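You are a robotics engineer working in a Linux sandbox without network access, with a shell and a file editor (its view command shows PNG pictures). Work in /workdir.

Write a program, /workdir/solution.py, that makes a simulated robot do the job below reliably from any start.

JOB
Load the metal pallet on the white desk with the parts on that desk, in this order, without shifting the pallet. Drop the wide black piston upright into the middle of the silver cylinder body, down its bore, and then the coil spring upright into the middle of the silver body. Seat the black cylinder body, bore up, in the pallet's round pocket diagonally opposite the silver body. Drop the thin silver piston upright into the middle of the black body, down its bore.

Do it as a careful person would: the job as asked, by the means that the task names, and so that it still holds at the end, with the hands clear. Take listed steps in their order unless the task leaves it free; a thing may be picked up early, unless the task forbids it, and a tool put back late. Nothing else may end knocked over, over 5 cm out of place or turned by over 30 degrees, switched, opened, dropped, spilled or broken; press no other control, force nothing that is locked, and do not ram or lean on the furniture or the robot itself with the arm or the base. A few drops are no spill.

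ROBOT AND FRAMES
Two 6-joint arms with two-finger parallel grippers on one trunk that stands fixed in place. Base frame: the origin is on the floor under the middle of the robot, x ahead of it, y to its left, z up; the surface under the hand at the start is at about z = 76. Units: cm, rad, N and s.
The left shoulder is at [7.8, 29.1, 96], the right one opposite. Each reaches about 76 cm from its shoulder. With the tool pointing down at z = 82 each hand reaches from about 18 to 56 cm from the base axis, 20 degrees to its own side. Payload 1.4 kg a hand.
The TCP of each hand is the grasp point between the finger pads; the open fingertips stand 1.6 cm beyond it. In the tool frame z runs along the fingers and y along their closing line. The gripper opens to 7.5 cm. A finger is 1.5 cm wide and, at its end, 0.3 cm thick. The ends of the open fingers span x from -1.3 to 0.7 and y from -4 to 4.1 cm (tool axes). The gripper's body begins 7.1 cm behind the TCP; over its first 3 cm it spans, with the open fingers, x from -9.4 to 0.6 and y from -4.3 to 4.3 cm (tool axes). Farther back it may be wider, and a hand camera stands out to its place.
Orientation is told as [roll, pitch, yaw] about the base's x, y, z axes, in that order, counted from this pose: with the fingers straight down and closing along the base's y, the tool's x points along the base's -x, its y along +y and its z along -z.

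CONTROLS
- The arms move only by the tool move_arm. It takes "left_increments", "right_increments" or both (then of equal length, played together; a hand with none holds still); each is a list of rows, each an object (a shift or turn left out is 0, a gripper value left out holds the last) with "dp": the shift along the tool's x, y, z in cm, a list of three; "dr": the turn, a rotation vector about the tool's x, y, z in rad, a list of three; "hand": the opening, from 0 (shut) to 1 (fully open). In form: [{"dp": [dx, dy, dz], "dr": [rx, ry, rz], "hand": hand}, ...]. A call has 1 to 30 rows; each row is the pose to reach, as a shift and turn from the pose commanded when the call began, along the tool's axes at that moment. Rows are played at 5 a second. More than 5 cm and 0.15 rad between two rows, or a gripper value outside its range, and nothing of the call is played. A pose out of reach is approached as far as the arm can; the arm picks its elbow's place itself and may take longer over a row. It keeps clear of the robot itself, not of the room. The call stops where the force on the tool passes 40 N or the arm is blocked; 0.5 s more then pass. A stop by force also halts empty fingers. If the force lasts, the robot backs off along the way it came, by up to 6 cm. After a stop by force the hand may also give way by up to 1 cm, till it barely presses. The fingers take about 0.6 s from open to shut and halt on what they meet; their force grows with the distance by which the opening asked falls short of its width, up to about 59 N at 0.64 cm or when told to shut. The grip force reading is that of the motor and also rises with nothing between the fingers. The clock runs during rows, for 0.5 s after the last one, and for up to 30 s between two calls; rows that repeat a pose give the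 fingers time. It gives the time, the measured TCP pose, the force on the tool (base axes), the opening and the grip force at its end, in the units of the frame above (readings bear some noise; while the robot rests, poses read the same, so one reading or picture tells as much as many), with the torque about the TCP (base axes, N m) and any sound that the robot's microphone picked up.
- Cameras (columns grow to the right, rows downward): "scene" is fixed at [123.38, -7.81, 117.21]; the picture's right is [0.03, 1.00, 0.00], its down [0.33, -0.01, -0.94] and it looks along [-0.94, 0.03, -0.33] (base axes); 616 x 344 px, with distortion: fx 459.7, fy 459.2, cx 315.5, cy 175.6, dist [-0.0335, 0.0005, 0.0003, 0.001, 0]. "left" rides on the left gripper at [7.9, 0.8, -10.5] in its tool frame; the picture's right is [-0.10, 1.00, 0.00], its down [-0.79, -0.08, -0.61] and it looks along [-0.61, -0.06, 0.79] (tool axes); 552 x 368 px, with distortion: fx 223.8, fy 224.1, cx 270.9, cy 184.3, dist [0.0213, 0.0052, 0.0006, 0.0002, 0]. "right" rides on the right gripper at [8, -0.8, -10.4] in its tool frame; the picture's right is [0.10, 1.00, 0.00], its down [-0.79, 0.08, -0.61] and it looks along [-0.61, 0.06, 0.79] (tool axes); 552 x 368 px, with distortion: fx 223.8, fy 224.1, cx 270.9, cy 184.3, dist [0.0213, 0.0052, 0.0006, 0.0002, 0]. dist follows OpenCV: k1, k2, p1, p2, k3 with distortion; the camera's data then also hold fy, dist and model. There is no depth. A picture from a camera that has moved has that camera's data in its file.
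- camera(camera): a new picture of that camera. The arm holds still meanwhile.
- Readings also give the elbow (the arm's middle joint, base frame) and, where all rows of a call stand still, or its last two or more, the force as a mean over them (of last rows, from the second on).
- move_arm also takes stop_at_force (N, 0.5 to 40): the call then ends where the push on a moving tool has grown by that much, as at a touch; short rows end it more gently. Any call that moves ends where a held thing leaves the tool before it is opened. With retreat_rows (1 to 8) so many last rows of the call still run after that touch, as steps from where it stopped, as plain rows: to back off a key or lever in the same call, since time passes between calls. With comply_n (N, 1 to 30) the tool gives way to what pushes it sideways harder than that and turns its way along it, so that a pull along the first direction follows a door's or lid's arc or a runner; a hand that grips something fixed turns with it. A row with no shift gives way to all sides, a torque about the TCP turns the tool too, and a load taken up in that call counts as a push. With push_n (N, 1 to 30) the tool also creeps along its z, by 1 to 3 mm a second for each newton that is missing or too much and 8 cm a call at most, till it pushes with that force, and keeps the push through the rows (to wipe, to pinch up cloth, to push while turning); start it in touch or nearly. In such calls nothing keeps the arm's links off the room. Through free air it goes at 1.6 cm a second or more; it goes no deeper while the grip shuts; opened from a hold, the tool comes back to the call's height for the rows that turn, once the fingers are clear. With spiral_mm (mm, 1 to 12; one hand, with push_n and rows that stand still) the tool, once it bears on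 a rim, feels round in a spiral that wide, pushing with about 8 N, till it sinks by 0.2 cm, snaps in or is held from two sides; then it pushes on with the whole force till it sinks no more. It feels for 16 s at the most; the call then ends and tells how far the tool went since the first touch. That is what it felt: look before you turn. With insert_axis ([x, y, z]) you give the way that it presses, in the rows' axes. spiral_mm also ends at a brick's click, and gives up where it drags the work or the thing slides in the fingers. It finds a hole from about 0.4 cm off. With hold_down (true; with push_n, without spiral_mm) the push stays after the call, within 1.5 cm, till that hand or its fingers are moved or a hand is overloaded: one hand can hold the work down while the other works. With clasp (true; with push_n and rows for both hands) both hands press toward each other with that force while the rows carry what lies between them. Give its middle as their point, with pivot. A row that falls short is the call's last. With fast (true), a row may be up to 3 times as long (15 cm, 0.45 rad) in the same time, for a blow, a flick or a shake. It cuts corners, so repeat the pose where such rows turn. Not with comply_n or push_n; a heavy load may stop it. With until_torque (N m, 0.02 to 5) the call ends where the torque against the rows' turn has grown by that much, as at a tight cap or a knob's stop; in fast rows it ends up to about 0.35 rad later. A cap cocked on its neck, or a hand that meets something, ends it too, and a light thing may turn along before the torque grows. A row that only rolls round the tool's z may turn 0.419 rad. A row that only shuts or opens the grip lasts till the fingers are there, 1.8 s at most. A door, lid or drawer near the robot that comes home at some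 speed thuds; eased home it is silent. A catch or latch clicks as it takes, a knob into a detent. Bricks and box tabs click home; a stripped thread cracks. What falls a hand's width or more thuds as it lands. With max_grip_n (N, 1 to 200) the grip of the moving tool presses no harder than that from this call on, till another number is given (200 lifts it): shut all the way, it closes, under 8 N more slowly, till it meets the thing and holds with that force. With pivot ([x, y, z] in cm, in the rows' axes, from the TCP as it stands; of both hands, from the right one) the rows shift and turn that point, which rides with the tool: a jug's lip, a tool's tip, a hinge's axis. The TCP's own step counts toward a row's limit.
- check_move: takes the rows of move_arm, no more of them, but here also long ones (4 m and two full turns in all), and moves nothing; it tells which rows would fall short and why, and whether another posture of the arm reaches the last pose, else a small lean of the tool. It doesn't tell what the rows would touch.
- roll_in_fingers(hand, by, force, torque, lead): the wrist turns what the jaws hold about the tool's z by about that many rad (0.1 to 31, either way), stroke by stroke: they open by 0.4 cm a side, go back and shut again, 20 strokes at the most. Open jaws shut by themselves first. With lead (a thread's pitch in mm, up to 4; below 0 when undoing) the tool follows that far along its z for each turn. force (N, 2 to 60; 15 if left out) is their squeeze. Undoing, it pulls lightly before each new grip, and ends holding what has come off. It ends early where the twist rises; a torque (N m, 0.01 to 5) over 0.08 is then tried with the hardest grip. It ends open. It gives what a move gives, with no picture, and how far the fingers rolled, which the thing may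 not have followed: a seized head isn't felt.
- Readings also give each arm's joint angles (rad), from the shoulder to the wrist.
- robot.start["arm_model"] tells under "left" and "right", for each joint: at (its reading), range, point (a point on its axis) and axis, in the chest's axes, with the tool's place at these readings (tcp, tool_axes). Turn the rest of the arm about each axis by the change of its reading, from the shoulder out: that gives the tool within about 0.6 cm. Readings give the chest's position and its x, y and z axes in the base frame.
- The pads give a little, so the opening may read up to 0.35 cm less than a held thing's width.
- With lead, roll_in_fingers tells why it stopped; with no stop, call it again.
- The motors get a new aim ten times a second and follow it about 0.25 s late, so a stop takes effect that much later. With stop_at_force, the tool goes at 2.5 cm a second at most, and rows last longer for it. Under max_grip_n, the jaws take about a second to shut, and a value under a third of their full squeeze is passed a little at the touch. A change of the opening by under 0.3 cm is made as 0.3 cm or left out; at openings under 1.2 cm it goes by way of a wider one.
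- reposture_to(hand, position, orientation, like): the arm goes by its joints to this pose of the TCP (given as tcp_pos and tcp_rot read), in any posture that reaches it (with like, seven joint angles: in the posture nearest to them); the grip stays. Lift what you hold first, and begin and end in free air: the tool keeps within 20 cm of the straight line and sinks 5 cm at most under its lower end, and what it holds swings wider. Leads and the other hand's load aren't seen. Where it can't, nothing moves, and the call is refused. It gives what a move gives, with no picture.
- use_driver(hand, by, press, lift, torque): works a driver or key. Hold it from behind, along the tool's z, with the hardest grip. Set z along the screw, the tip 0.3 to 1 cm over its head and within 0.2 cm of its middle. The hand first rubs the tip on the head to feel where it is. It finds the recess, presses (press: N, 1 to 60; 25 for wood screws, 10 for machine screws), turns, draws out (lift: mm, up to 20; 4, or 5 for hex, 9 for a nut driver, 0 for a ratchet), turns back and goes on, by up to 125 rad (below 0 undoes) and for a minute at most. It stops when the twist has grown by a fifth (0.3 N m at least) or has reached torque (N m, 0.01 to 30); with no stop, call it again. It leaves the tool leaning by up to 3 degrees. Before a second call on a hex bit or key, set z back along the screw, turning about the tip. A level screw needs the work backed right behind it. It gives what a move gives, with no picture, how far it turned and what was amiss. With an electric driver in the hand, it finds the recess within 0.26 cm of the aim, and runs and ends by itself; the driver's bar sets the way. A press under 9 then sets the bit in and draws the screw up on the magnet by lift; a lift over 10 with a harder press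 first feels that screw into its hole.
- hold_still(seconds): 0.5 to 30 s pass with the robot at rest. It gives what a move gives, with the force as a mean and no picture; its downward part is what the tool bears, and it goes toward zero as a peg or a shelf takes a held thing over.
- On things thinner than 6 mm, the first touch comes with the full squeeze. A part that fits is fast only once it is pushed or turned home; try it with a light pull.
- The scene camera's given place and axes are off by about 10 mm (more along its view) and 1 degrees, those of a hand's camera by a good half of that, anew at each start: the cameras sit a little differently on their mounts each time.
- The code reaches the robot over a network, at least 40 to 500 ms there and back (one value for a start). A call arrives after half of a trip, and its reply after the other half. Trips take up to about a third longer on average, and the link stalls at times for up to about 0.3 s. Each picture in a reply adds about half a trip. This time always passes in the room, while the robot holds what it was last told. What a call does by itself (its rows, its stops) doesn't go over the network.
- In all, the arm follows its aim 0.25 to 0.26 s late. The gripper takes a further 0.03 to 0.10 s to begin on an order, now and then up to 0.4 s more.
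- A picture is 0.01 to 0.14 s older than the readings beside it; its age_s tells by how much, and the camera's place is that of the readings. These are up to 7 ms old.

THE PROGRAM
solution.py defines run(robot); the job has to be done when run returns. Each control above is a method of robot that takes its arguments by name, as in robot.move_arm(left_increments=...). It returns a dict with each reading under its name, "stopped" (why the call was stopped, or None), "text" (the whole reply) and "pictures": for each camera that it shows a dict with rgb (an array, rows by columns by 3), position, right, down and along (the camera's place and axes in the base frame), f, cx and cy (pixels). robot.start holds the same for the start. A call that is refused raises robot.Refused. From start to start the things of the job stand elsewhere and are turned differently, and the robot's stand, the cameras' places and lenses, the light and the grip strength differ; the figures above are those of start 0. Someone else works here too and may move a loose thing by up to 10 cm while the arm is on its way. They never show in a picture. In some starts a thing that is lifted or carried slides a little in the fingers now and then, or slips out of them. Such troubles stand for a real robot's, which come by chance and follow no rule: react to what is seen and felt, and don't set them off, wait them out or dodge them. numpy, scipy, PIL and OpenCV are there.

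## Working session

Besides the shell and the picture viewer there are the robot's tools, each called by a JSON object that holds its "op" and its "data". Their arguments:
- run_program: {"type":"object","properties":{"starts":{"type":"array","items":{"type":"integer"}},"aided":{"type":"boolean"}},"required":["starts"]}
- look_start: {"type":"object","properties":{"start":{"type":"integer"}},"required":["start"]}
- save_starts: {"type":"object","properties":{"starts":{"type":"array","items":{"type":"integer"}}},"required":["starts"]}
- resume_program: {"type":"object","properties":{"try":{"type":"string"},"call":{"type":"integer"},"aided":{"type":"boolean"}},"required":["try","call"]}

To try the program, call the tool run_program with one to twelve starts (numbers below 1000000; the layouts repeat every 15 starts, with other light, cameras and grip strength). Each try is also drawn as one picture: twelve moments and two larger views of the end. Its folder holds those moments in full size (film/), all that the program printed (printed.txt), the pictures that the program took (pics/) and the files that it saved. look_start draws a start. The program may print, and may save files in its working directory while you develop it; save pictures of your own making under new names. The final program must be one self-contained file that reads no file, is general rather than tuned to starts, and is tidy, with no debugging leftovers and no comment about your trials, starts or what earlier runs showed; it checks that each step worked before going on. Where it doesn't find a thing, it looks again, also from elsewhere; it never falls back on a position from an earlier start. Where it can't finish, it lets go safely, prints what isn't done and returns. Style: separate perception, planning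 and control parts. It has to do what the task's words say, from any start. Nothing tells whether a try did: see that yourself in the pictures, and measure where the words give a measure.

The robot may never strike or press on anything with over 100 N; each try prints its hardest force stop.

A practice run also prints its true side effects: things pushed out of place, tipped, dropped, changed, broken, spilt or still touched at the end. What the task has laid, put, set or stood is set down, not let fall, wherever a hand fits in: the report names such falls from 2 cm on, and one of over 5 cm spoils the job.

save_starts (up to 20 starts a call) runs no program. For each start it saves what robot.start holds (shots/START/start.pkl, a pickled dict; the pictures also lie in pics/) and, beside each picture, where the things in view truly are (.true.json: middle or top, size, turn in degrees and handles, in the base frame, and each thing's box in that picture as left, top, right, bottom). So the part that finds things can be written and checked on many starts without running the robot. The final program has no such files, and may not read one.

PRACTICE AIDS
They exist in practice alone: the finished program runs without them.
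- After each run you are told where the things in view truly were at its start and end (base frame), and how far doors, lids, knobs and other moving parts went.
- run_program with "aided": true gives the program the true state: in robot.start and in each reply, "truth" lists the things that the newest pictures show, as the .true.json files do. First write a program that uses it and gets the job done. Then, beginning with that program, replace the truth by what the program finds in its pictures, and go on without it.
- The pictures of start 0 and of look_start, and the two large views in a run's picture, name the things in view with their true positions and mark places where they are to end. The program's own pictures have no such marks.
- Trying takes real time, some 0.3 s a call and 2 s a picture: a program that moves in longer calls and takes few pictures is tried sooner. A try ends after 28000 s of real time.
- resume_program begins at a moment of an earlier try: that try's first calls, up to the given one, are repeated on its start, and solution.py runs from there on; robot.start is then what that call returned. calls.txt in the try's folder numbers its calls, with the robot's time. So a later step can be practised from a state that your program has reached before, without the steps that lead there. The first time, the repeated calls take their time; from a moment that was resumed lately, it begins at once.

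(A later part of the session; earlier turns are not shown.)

```bash
cd /workdir; cut -c1-170 runs/014_start6/log.txt | head -150
```

```text
[1] SEEK pallet scene [ 67.86 -16.73]
[2]    go n 5 z 99.56
[3]    go n 11 z 97.82
[5]    go n 8 z 88.65
[7]    go n 12 z 100.09
[8]    go n 10 z 99.02
[10]    go n 9 z 94.55
[12]    go n 14 z 94.57
[14]    go n 8 z 88.96
[15]    sight s black cylin 0.80[63.4 -4.6 76. ] 0.24[ 47.7 -20.9  76. ] 0.23[ 54.8 -29.7  76. ]
[15]    sight l black cylin 0.75[63.2 -4.6 76. ] 0.75[63.2 -4.6 76. ] 0.22[ 62.8 -38.2  76. ]
[15]    sight l black cylin 0.25[ 56.8 -43.7  76. ] 0.23[ 62.9 -38.4  76. ] 0.21[89.   0.6 76. ]
[15]    sight r black cylin 0.84[63.2 -4.5 76. ] 0.33[85.8  4.4 76. ] 0.27[85.3 44.6 76. ]
[15]    sight r black cylin 0.86[63.2 -4.5 76. ] 0.86[63.2 -4.6 76. ] 0.39[85.3  3.9 76. ]
[15]    sight r black cylin 0.78[63.3 -4.5 76. ] 0.26[85.  5. 76.] 0.23[87.7  1.6 76. ]
[15]    sight r black cylin 0.81[63.3 -4.5 75.9] 0.39[85.3  3.5 76. ] 0.31[88.  28.8 76. ]
[15] FOUND black cylinder body [63.23 -4.53 76.  ]  err [ 0.6  0.7 -0.1] tilt 0/0
[15]    sight s wide black  0.93[ 48.2 -11.2  76. ] 0.92[ 48.5 -11.2  76.1] 0.66[59.2  4.5 76.1]
[15]    sight l wide black  0.42[ 87.  -38.9  76. ] 0.38[84.2  3.7 76. ] 0.33[ 87.7 -39.6  76. ]
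[15]    sight l wide black  0.52[ 86.9 -38.9  76. ] 0.31[ 64.8 -39.   76. ] 0.27[ 57.7 -32.2  76. ]
[15]    sight r wide black  0.51[58.8  4.1 76. ] 0.50[82.7 13.2 76. ] 0.49[83.1  4.6 76. ]
[15]    sight r wide black  0.53[59.   4.4 76. ] 0.53[65.6 21.6 76. ] 0.52[59.   4.2 76.1]
[15]    sight r wide black  0.46[82.   5.6 76. ] 0.44[83.9  3.9 76. ] 0.37[76.1 -1.1 76. ]
[15]    sight r wide black  0.52[83.5  4.1 76. ] 0.46[85.4  5.5 76. ] 0.43[89.2 14.7 75.9]
[16]    go n 8 z 88.12
[17]    sight r wide black  0.97[ 48.  -11.2  76. ] 0.46[49.7 -8.  76. ] 0.38[67.9 -5.5 76. ]
[17] FOUND wide black piston [ 48.   -11.22  76.  ]  err [-0.7  0.5  0.7] tilt 0/0
[17]    sight s coil spring 0.92[50.  -8.2 76. ] 0.92[50.3 -8.3 76.1] 0.60[ 48.5 -11.5  76. ]
[17]    sight l coil spring 0.51[ 65.  -39.7  76. ] 0.44[ 86.7 -38.5  76. ] 0.40[79.3  8.3 76. ]
[17]    sight l coil spring 0.44[84.8  5.5 76. ] 0.43[ 65.4 -41.2  76. ] 0.41[88.8  5.4 76. ]
[17]    sight r coil spring 0.71[82.5 13.5 76. ] 0.69[88.9 -1.8 76. ] 0.69[85.4  1.8 76. ]
[17]    sight r coil spring 0.88[49.9 -8.3 76. ] 0.68[89.2  4.5 76. ] 0.58[87.5  6.6 76. ]
[17]    sight r coil spring 0.67[89.1 -1.8 76. ] 0.57[89.   5.8 76. ] 0.54[82.6  3.4 76. ]
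[17]    sight r coil spring 0.56[89.8 15.6 76. ] 0.55[88.7  4.8 76. ] 0.52[80.3  7.1 76. ]
[17]    sight r coil spring 0.98[49.8 -8.2 76. ] 0.52[67.  38.6 76. ] 0.49[ 47.4 -11.2  76. ]
[17] FOUND coil spring [49.78 -8.24 76.  ]  err [-0.5  0.2  0.1] tilt 0/0
[17]    sight s thin silver 0.85[59.2  4.4 76. ] 0.72[ 48.7 -11.2  76.1] 0.68[ 48.4 -11.2  76. ]
[17]    sight l thin silver 0.52[ 87.1 -38.9  76. ] 0.39[78.2  9.3 76. ] 0.38[ 57.7 -28.5  76. ]
[17]    sight l thin silver 0.53[ 86.9 -38.9  76. ] 0.49[ 86.1 -38.   76.1] 0.29[ 64.9 -38.9  76. ]
[17]    sight r thin silver 0.54[83.   4.5 76. ] 0.51[58.8  4.  76. ] 0.51[61.5 25.8 76. ]
[17]    sight r thin silver 0.71[59.1  4.4 76. ] 0.55[88.4 12.1 76. ] 0.55[64.3 22.3 76. ]
[17]    sight r thin silver 0.52[81.8  5.5 76. ] 0.44[83.8  3.8 76. ] 0.36[89.3 -1.9 76. ]
[17]    sight r thin silver 0.54[83.5  4.1 76. ] 0.49[89.3 12.7 76. ] 0.48[80.6  7.  76. ]
[17]    sight r thin silver 0.49[49.6 16.3 76. ] 0.46[59.   4.5 76. ] 0.45[50.1 17.4 76. ]
[17] FOUND thin silver piston [59.22  4.41 76.  ]  err [ 2.2 -0.4  0.4] tilt 0/0
[17] ===== wide black piston
[18]    go n 6 z 86.97
[19] r black cylin q 0.85 sup 121 inn [ 0.6  0.  -0.4  0.6 -0.6] err [ 0.9  1.1 -0.1] tilt 0/0
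[19] r wide black  q 0.97 sup 50 inn [-0.1 -0.3 -0.7  2.  -3.7] err [-0.6  0.6  0.3] tilt 0/0
[19] r coil spring q 0.97 sup 49 inn [-0.3 -0.3 -0.2 -0.7 -0.8] err [-0.2  0.4 -0.3] tilt 0/0
[19] r thin silver q 0.75 sup 15 inn [-3.1  1.5 -0.1 -0.9  0.6] err [-0.1  1.6  0.2] tilt 0/0
[20] s black cylin q 0.81 sup 118 inn [-1.2 -0.6 -1.  -2.8 -0.7] err [ 1.2  0.9 -0.5] tilt 0/0
[20] s wide black  q 0.93 sup 65 inn [ 0.4  0.7 -0.3  0.8 -1.2] err [-0.   0.7 -0.2] tilt 0/0
[20] s coil spring q 0.92 sup 48 inn [-0.   0.1  0.1  0.2  1.2] err [ 0.3  0.5 -0.6] tilt 0/0
[20] s thin silver q 0.85 sup 65 inn [-0.3 -0.4 -0.4 -2.3 -0.2] err [-0.   0.8 -0.2] tilt 0/0
[20] PLAN {'cost': 0.29, 'side': 'right', 'pitch': 0.91, 'pick_heading': 0.42, 'place_heading': 0.12, 'tilt': 0.1} 3.5s
[21]    go n 16 z 84.89
[22] r wide black  q 0.95 sup 64 inn [ 1.1  0.6 -0.2  0.3 -0.6] err [ 0.1  0.9 -0.1] tilt 0/0
[23]    go n 4 z 81.17
[24] r wide black  q 0.93 sup 63 inn [0.3 0.1 0.3 2.  0.3] err [-0.1  0.9  0.3] tilt 0/0
[25]    go n 6 z 78.67 pad [-0.8 -0.6 21. ]
[26] r wide black  q 0.74 sup 61 inn [ 0.6  0.2  0.3  2.3 -1.3] err [-0.1  0.9  0.3] tilt 0/0
[27]    go n 3 z 78.65 pad [-0.7 -0.5 20.8]
[27] width 0 -> 0.63 51.6
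[28] r wide black  q 0.95 sup 37 inn [  0.8  -0.2   0.2  12.1 -30. ] held [1.53 0.01 2.34] ax [-0.77 -0.   -0.63] err [-0.2  0.3 -0.6] tilt 0/2
[29]    go n 4 z 80.27 foot [-136.6  185.4  -42.5] w 0.63 err [0.3 0.6 0.6] tilt 0/2
[30] r pallet q 0.54 sup 92 inn [-0.3  0.4  1.  -1.1  2. ]
[30] r wide black  q 0.90 sup 25 inn [-0.2 -0.1  0.1  3.9 -5.9] held [1.53 0.01 2.31] ax [-0.77 -0.   -0.64] err [0.1 0.6 0.2] tilt 0/2
[31]    go n 21 z 86.75 foot [-3.6  2.4 21.4] w 0.63 err [-0.1  0.1 -0.2] tilt 7/6
[32] r wide black  q 0.93 sup 43 inn [ 0.2  0.1 -0.   3.2 -6.2] held [1.53 0.01 2.33] ax [-0.77 -0.   -0.64] err [0.1 0.2 0.4] tilt 7/5
[33]    go n 4 z 85.29 foot [-4.7  0.3  6.8] w 0.63 err [-1.  -0.1  0.2] tilt 8/6
[34] r wide black  q 0.92 sup 26 inn [-0.   0.   0.   0.4 -2.3] held [1.53 0.01 2.33] ax [-0.77 -0.   -0.64] err [-0.8  0.8  0.5] tilt 8/6
[35]    go n 8 z 84.62 foot [-4.3 -1.1  0.1] w 0.63 err [-0.4  0.5  0.5] tilt 8/6
[36]    go n 8 z 84.56 foot [-2.7 -1.6 -0.5] w 0.63 err [ 0.2 -0.8 -0.1] tilt 8/6
[37]    go n 8 z 83.83 foot [-3.8 -1.6 -7.9] w 0.63 err [-0.7  0.1  0.5] tilt 9/7
[38]    go n 2 z 83.93 foot [-2.6 -1.6 -6.9] w 0.63 err [-0.5  0.2  0.5] tilt 9/7
[38] FEEL True
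[39]    go n 3 z 83.94 foot [-2.7 -1.5 -6.8] w 1.61 err [ 0.4 -0.6 14.6] tilt 0/7
[39] width 1.6 -> 1.61 0.1
[40]    go n 2 z 84.23
[41]    go n 3 z 84.30
[41] width 0 -> 0.0 0.7
[42]    go n 3 z 84.42
[42] width 1.6 -> 1.61 0.2
[43]    go n 7 z 87.81
[44]    go n 9 z 92.19
[45] stem True
[45] ===== coil spring
[46]    go n 7 z 87.12
[47] r black cylin q 0.86 sup 120 inn [-0.3  0.3 -0.   0.4  0.1] err [ 0.8  0.8 -0.3] tilt 0/0
[47] r coil spring q 0.96 sup 49 inn [ 0.  -0.3 -0.2  0.  -1.4] err [ 0.1  0.4 -0.3] tilt 0/0
[47] r thin silver q 0.78 sup 64 inn [ 0.8 -0.1  0.3  1.1  0.2] err [0.4 0.7 0.3] tilt 0/0
[48] s black cylin q 0.81 sup 118 inn [-0.3 -0.  -0.2  0.   0.1] err [ 0.8  0.8 -0.3] tilt 0/0
[48] s coil spring q 0.93 sup 48 inn [-0.   0.1  0.  -0.   0.8] err [ 0.1  0.4 -0.3] tilt 0/0
[48] s thin silver q 0.85 sup 65 inn [-0.  -0.  -0.  -0.9 -0.1] err [0.4 0.7 0.2] tilt 0/0
[48] PLAN {'cost': 0.17, 'side': 'right', 'pitch': 0.8, 'pick_heading': 0.46, 'place_heading': 0.12, 'tilt': 0.03} 3.2s
[49] TRUTH coil spring [49.5, -8.9, 76.7] -> [49.3, -16.7, 76.7] tilt 0
[49]    go n 14 z 84.52
[50] r coil spring q 0.01 sup 49 inn [-0.2  0.1  0.   0.1 -0. ] err [ 2.1 78.4 -0.3] tilt 0/0
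[50] PRINT the coil spring isn't where it was
[51]    go n 3 z 84.54
[51] width 3.5 -> 3.6 0.0
[52]    go n 7 z 88.58
[53]    go n 13 z 87.04
[54] r black cylin q 0.85 sup 120 inn [ 0.   0.  -0.1  0.4  0.5] err [ 0.8  0.8 -0.3] tilt 0/0
[54] r coil spring q 0.03 sup 49 inn [ 0.1 -0.  -0.  -0.  -0. ] err [ 2.1 78.4 -0.3] tilt 0/0
[54] r thin silver q 0.78 sup 64 inn [ 0.3 -0.1 -0.2 -0.9 -0.2] err [0.4 0.6 0.2] tilt 0/0
[55] s black cylin q 0.81 sup 118 inn [-0.2 -0.  -0.1  0.   0. ] err [ 0.8  0.8 -0.4] tilt 0/0
[55] s coil spring q 0.04 sup 48 inn [-0.  -0.   0.  -0.   0.2] err [ 2.2 78.4 -0.3] tilt 0/0
[55] s thin silver q 0.84 sup 65 inn [-0.  -0.  -0.  -0.7 -0. ] err [0.5 0.6 0.2] tilt 0/0
[55]    sight r coil spring 0.95[ 49.8 -16.   76. ] 0.53[55.7 22.5 76. ] 0.40[58.9  4.7 76. ]
[55]    sight s coil spring 0.95[ 49.8 -16.   76. ] 0.95[ 50.  -16.   76.1] 0.58[60.8  4.1 76. ]
[55] FOUND coil spring [ 49.78 -16.03  76.  ]  err [ 0.4  0.2 -0.3] tilt 0/0
[55] PLAN {'cost': 0.17, 'side': 'right', 'pitch': 0.86, 'pick_heading': 0.31, 'place_heading': 0.12, 'tilt': 0.03} 3.1s
[56]    go n 16 z 84.44
[57] r coil spring q 0.83 sup 49 inn [-0.  -0.3 -0.4 -1.4 -1.2] err [ 0.1 -0.1 -0.4] tilt 0/0
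[58]    go n 4 z 80.59
[59] r coil spring q 0.80 sup 47 inn [ 0.4  0.2 -0.1 -0.9 -0.8] err [ 0.3  0.  -0.4] tilt 0/0
[60]    go n 2 z 80.59
[61]    go n 6 z 78.25 pad [-0.9 -0.4 16.4]
[62] r coil spring q 0.63 sup 44 inn [-0.4 -0.1  0.6 -1.2 -0.3] err [-0.1 -0.1 -0.2] tilt 0/0
[63]    go n 3 z 78.15 pad [-0.6 -0.3 15.4]
[63] width 0 -> 1.4 15.1
[64] r coil spring q 0.74 sup 31 inn [ 0.2  0.  -0.1 13.7  4.7] held [1.08 0.02 2.07] ax [-0.76 -0.01 -0.65] err [ 0.   0.8 -0.4] tilt 0/1
[65]    go n 4 z 79.94 foot [-154.2  117.1  -41. ] w 1.40 err [ 0.3  0.3 -0.5] tilt 0/1
[66] r coil spring q 0.66 sup 31 inn [ 0.6  0.2 -0.2 -3.3  3.3] held [1.06 0.02 2.1 ] ax [-0.76 -0.01 -0.65] err [ 0.5  0.4 -1. ] tilt 0/1
[67]    go n 18 z 86.00 foot [-1.2 -0.6 19.1] w 1.40 err [-0.3  0.3  1.1] tilt 3/2
[68] r coil spring q 0.63 sup 31 inn [ -0.4   0.1   0.1 -19.3  24.9] held [1.06 0.03 2.11] ax [-0.77 -0.   -0.64] err [-0.1  0.7  1.7] tilt 3/3
[69]    go n 4 z 84.71 foot [-1.1 -1.4  6.4] w 1.40 err [-0.1  0.6  1.4] tilt 2/2
[70] r coil spring q 0.72 sup 19 inn [  2.2   0.2  -0.7  -6.2 -38. ] held [ 0.99 -0.02  2.3 ] ax [-0.75  0.02 -0.67] err [1.9 0.1 0.8] tilt 2/1
[71]    go n 2 z 84.70 foot [-1.5 -0.3  5.1] w 1.40 err [1.4 0.6 0.1] tilt 4/2
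[72]    go n 8 z 84.22 foot [-1.6  1.2  0.3] w 1.40 err [1.1 0.1 0.3] tilt 4/2
[73]    go n 8 z 83.60 foot [-1.2  0.8 -6. ] w 1.40 err [ 1.8  0.7 -0. ] tilt 4/3
[74]    go n 2 z 83.78 foot [-0.8  0.7 -4.3] w 1.40 err [2.2 0.6 0.7] tilt 4/3
[74] FEEL True
[75]    go n 3 z 83.82 foot [ 0.8  0.7 -3.8] w 2.31 err [ 3.7  0.8 13.2] tilt 0/2
[75] width 2.3 -> 2.31 0.0
[76]    go n 2 z 84.16
[77]    go n 3 z 84.27
[77] width 0 -> 0.0 10.8
[78]    go n 3 z 84.29
[78] width 2.3 -> 2.31 0.2
[79]    go n 7 z 87.68
[80]    go n 10 z 92.20
[81] ===== black cylinder body
[82]    go n 6 z 88.33
[83] r black cylin q 0.82 sup 120 inn [-0.  -0.2 -0.4 -1.   0.5] err [ 0.7  0.8 -0.4] tilt 0/0
[83] r thin silver q 0.75 sup 62 inn [ 0.1  0.  -0.1 -0.6  0.1] err [0.3 0.6 0.1] tilt 0/0
[84] s black cylin q 0.80 sup 118 inn [-0.1 -0.  -0.1  0.   0. ] err [ 0.7  0.8 -0.5] tilt 0/0
[84] s thin silver q 0.84 sup 65 inn [-0.  -0.  -0.  -0.6  0.1] err [0.3 0.6 0.1] tilt 0/0
```

```bash
cd /workdir; ls; ls runs; wc -l src/*.py; cat src/a_geometry.py src/b_shapes.py
```

```text
dev
pics
runs
shots
solution.py
src
start0
view
002_start1
003_start0
004_start0
004_start18
005_start0
006_start13
006_start5
007_start0
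008_start5
009_start0
009_start1
009_start2
009_start3
009_start4
009_start6
010_start6
011_start6
012_start6
013_start6
014_start6
  173 src/a_geometry.py
  120 src/b_shapes.py
  212 src/c_perception.py
  229 src/d_estimation.py
  166 src/e_planning.py
  146 src/f_control.py
  141 src/g_watching.py
  212 src/h_job.py
 1399 total
"""Loads the pallet: wide piston and spring into the silver body, black body into its pocket, thin piston into that.

Lengths are in cm and angles in rad. A pose is a 4 x 4 matrix; a twist is [shift, rotation vector] in a pose's own axes.

    geometry     poses, convex solids and the shapes of the things
    perception   finds and measures shapes in pictures
    estimation   one Kalman filter over the arms' errors, the cameras' mounts and the things' poses
    planning     reach, clearance and the choice of arm and grip
    control      moves the soft arms by their readings and by sight
    job          the four steps, each checked before the next
"""
from contextlib import suppress
from dataclasses import dataclass, field
from itertools import islice

import cv2
import numpy as np
from scipy.spatial import ConvexHull

# ======================================================================================================================
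# Geometry
# ======================================================================================================================

X, Y, Z = np.eye(3)
DESK_Z = 76.0


def rotation(vector):
    return cv2.Rodrigues(np.asarray(vector, float))[0]


def pose(position=(0, 0, 0), axes=np.eye(3)):
    result = np.eye(4)
    result[:3, :3], result[:3, 3] = axes, position
    return result


def moved(twist):
    return pose(twist[:3], rotation(twist[3:]))


def inverse(a):
    return pose(-a[:3, :3].T @ a[:3, 3], a[:3, :3].T)


def turn_of(axes):
    """The rotation vector of a rotation matrix."""
    sine = np.array([axes[2, 1] - axes[1, 2], axes[0, 2] - axes[2, 0], axes[1, 0] - axes[0, 1]]) / 2
    size, cosine = np.linalg.norm(sine), (np.trace(axes) - 1) / 2
    if cosine < -0.99:
        return cv2.Rodrigues(np.ascontiguousarray(axes))[0].ravel()
    return sine * (np.arctan2(size, cosine) / size if size > 1e-12 else 1.0)


def twist_between(a, b):
    step = inverse(a) @ b
    return np.r_[step[:3, 3], turn_of(step[:3, :3])]


def sigmas(shift, turn):
    return np.r_[np.broadcast_to(shift, 3), np.broadcast_to(turn, 3)]


def carry(a, points):
    return np.asarray(points) @ a[:3, :3].T + a[:3, 3]


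def shifted(a, shift):
    return pose(shift) @ a


def unit(vectors):
    return vectors / np.maximum(np.linalg.norm(vectors, axis=-1, keepdims=True), 1e-12)


def orthonormal(axes):
    u, _, vt = np.linalg.svd(axes)
    return u @ vt


def circle(radius, centre=(0, 0), count=36):
    angles = np.arange(count) * 2 * np.pi / count
    return np.c_[np.cos(angles), np.sin(angles)] * radius + centre


def octagon(a, b, chamfer):
    half = np.array([[a, chamfer - b], [a, b - chamfer], [a - chamfer, b], [chamfer - a, b]])
    return np.vstack([half, -half])


def at_height(outline, z):
    return np.c_[outline, np.full(len(outline), z)]


class Solid:
    """The convex hull of some corners."""

    def __init__(self, corners):
        self.corners = np.asarray(corners, float)
        self.planes = np.unique(ConvexHull(self.corners).equations.round(6), axis=0)

    def distance(self, points):
        """A lower bound of each point's distance; negative inside."""
        return (points @ self.planes[:, :3].T + self.planes[:, 3]).max(axis=-1)

    def entry(self, eye, points, margin):
        """Where each ray (0 at the eye, 1 at its point) enters the solid, grown by the margin; inf where it misses."""
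        depth = margin - self.planes[:, :3] @ eye - self.planes[:, 3]
        rate = (points - eye) @ self.planes[:, :3].T
        rate[np.abs(rate) < 1e-9] = 1e-9
        crossing = depth / rate
        enters = np.where(rate < 0, crossing, 0).max(axis=1)
        leaves = np.where(rate > 0, crossing, np.inf).min(axis=1)
        return np.where(enters < leaves, enters, np.inf)


class Shape:
    """Solids, and sample points on their edges with the contrast that each is expected to show.

    An edge lies between two faces and has three signed weights: as an outline against the background, as an outline
    against the thing itself (for both, positive means darker inside), and as a crease (positive: first face brighter).
    On a shiny thing the opposite contrast counts too, by the share given as its shine.
    """

    def __init__(self, spacing, shine=0.0):
        self.spacing, self.shine = spacing, shine
        self.solids = []
        self.edges = np.zeros((0, 15))

    def add_edge(self, start, end, face_a, face_b, weights):
        if any(weights):
            count = max(1, round(np.linalg.norm(end - start) / self.spacing))
            points = start + (np.arange(count)[:, None] + 0.5) / count * (end - start)
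            rest = np.tile(np.r_[unit(end - start), face_a, face_b, weights], (count, 1))
            self.edges = np.vstack([self.edges, np.hstack([points, rest])])

    def add_rim(self, outline, z, cap, weights, slope=None):
        corners = at_height(outline, z)
        for start, end in zip(corners, np.roll(corners, -1, axis=0)):
            outward = unit(np.cross(end - start, Z))
            self.add_edge(start, end, cap, outward if slope is None else cap + slope * outward, weights)

    def add_mark(self, outline, z, weight):
        """A patch on a top face; a positive weight means brighter inside."""
        self.add_rim(outline, z, Z, (0, 0, weight), slope=0.01)

    def add_prism(self, outline, low, high, top=(0, 0, 0), bottom=(0, 0, 0), sides=(0, 0, 0)):
        self.solids.append(Solid(np.vstack([at_height(outline, low), at_height(outline, high)])))
        self.add_rim(outline, high, Z, top)
        self.add_rim(outline, low, -Z, bottom)
        corners = at_height(outline, low)
        outward = unit(np.cross(np.roll(corners, -1, axis=0) - corners, Z))
        for corner, before, after in zip(corners, np.roll(outward, 1, axis=0), outward):
            self.add_edge(corner, corner + (high - low) * Z, before, after, sides)

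    def seen_from(self, eye):
        """The visible edge points, their tangents, the directions to their brighter sides and their weights."""
        points, tangents, face_a, face_b, weights = np.split(self.edges, 5, axis=1)
        sight = unit(eye - points)
        facing_a, facing_b = (face_a * sight).sum(axis=1), (face_b * sight).sum(axis=1)
        outline, crease = (facing_a > 0) != (facing_b > 0), np.minimum(facing_a, facing_b) > 0.08
        keep = outline | (crease & (weights[:, 2] != 0))
        points, tangents, face_a, face_b, weights, outline = (
            a[keep] for a in (points, tangents, face_a, face_b, weights, outline))
        entry = np.full(len(points), np.inf)
        for solid in self.solids:
            entry = np.minimum(entry, solid.entry(eye, points, -0.02))
        weight = np.where(outline, np.where(np.isinf(entry), weights[:, 0], weights[:, 1]), weights[:, 2])
        brighter = unit(np.where(outline[:, None], face_a + face_b, face_a - face_b)) * np.sign(weight)[:, None]
        keep = (entry > 1) & (weight != 0)
        return points[keep], tangents[keep], brighter[keep], np.abs(weight[keep])


# The pallet's frame lies on the desk under its middle; a part's frame lies in the middle of its foot.
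POCKETS = np.array([[-3.3, 5.75], [3.3, -5.75], [3.3, 5.75], [-3.3, -5.75]])
SILVER_POCKET, BLACK_POCKET = POCKETS[:2]
PLATE_TOP, POCKET_FLOOR, SILVER_TOP = 4.06, 3.4, 5.9
DARK = (1, 0, 0)


def pallet_shape():
    shape = Shape(spacing=0.5)
    shape.add_prism(octagon(5.46, 8.25, 0.91), 2.75, PLATE_TOP, top=(0.2, -0.4, 0.6), bottom=(0, -1, 0))
    shape.add_prism(octagon(6.06, 8.76, 1.0), 1.05, 2.24, top=DARK, bottom=(0.4, 0, 0), sides=DARK)
    for centre in POCKETS[1:]:
        shape.add_mark(circle(2.05, centre), PLATE_TOP, -0.7)
    shape.add_mark(np.array([[5.15, -2.78], [5.15, 2.78], [3.82, 2.78], [3.82, -2.78]]), PLATE_TOP, 0.4)
    shape.add_mark(circle(0.22, count=8), PLATE_TOP, -0.7)
    shape.add_prism(circle(2.0, SILVER_POCKET), PLATE_TOP, SILVER_TOP, top=(0, 0, 0.6), sides=(0.4, 0.4, 0))
    for radius, weight in ((1.7, -0.5), (1.25, 1), (1.05, -1)):
        shape.add_mark(circle(radius, SILVER_POCKET, 24), SILVER_TOP, weight)
    return shape


def black_piston_shape():
    shape = Shape(spacing=0.15)
    shape.add_prism(circle(0.99), 0, 0.4, top=DARK, bottom=DARK, sides=DARK)
    shape.add_prism(circle(0.395, count=20), 0.4, 2.04, top=DARK, sides=DARK)
    return shape


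def silver_piston_shape():
    shape = Shape(spacing=0.15, shine=0.7)
    shape.add_prism(circle(0.8), 0, 0.4, top=(0.6, 0, 0.4), bottom=DARK, sides=(0.6, 0, 0))
    shape.add_prism(circle(0.39, count=20), 0.4, 2.04, top=(0.6, 0, 0.4), sides=(1, 0.4, 0))
    return shape


def spring_shape():
    shape = Shape(spacing=0.15)
    shape.add_prism(circle(0.75), 0, 1.4, top=DARK, bottom=DARK, sides=(0.7, 0, 0))
    return shape


def black_body_shape():
    shape = Shape(spacing=0.25)
    shape.add_prism(circle(2.0, count=48), 0, 2.2, top=(1, 0, 0.3), bottom=DARK, sides=DARK)
    for radius, weight in ((1.7, -0.3), (1.25, 0.7), (0.85, -0.7)):
        shape.add_mark(circle(radius, count=24), 2.2, weight)
    return shape


def stem_top_shape():
    shape = Shape(spacing=0.1)
    shape.add_mark(circle(0.36, count=20), 2.05, 1)
    return shape


# A finger in the tool's axes, with y counted outward from its pad: the outline that the hand's camera sees.
FINGER_OUTLINE = np.array([[-4.92, 0, -4.0], [-0.52, 0, 1.6], [0.67, 0, 1.6], [0.67, 0.26, 1.6], [0.67, 0.74, -1.07],
                           [0.67, 1.76, -3.5]])
FINGER_ROOT = np.array([[0.67, 0, -7.1], [0.67, 2.6, -7.1], [0.67, 2.2, -4.5], [-7.2, 0, -7.1], [-7.2, 2.0, -7.1]])


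def box(low, high):
    return Solid([[x, y, z] for x in (low[0], high[0]) for y in (low[1], high[1]) for z in (low[2], high[2])])


def gripper_shape(width):
    shape = Shape(spacing=0.15)
    eye = np.array([8.0, 0, -10.5])
    for sign in (1, -1):
        outline, root = ((a + width / 2 * Y) * [1, sign, 1] for a in (FINGER_OUTLINE, FINGER_ROOT))
        for start, end in zip(outline, outline[1:]):
            facing = unit(eye - start)
            outward = sign * unit(np.cross(facing, end - start))
            shape.add_edge(start, end, facing, facing + 0.01 * outward, (0, 0, -1))
        shape.solids.append(Solid(np.vstack([outline, root])))
    shape.solids.append(box((-9.4, -5, -12), (1.0, 5, -4.3)))
    return shape


@dataclass(eq=False)
class Thing:
    name: str
    shape: Shape
    radius: float
    height: float
    clarity: float              # the least quality of a fit that counts as seeing it
    grip_width: float = 0.0     # its thickness between the pads
    grip_height: float = 0.0    # of the fingertips over its foot
    squeeze: float = 0.0


PALLET = Thing("pallet", pallet_shape(), 10.2, SILVER_TOP, 0.45)
WIDE_PISTON = Thing("wide black piston", black_piston_shape(), 1.0, 2.1, 0.55, 0.8, 1.2, 20)
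SPRING = Thing("coil spring", spring_shape(), 0.75, 1.4, 0.45, 1.5, 0.75, 12)
BLACK_BODY = Thing("black cylinder body", black_body_shape(), 2.0, 2.2, 0.5, 4.0, 1.05, 25)
THIN_PISTON = Thing("thin silver piston", silver_piston_shape(), 0.8, 2.1, 0.45, 0.8, 1.2, 20)
PARTS_BY_PLAINNESS = (BLACK_BODY, WIDE_PISTON, SPRING, THIN_PISTON)
STEM_TOP = stem_top_shape()


@dataclass
class Step:
    """A part and the round hole that it goes into. The hole's place and heights are told in its host's frame."""
    part: Thing
    host: Thing
    centre: np.ndarray
    rim: float
    floor: float
    tilt: float     # by which the part's far edge is lowered as it enters
    short: float    # how far short of the hole it's set on the rim
    press: float    # N
    depth: float    # by how much it has to sink to count as in


STEPS = (Step(WIDE_PISTON, PALLET, SILVER_POCKET, SILVER_TOP, 3.75, 0.1, 0.45, 1.2, 0.35),
         Step(SPRING, PALLET, SILVER_POCKET, SILVER_TOP, 4.15, 0.03, 0.1, 0.6, 0.2),
         Step(BLACK_BODY, PALLET, BLACK_POCKET, PLATE_TOP, POCKET_FLOOR, 0.05, 0.45, 1.2, 0.35),
         Step(THIN_PISTON, BLACK_BODY, np.zeros(2), 2.2, 0.3, 0.1, 0.45, 1.2, 0.35))
```

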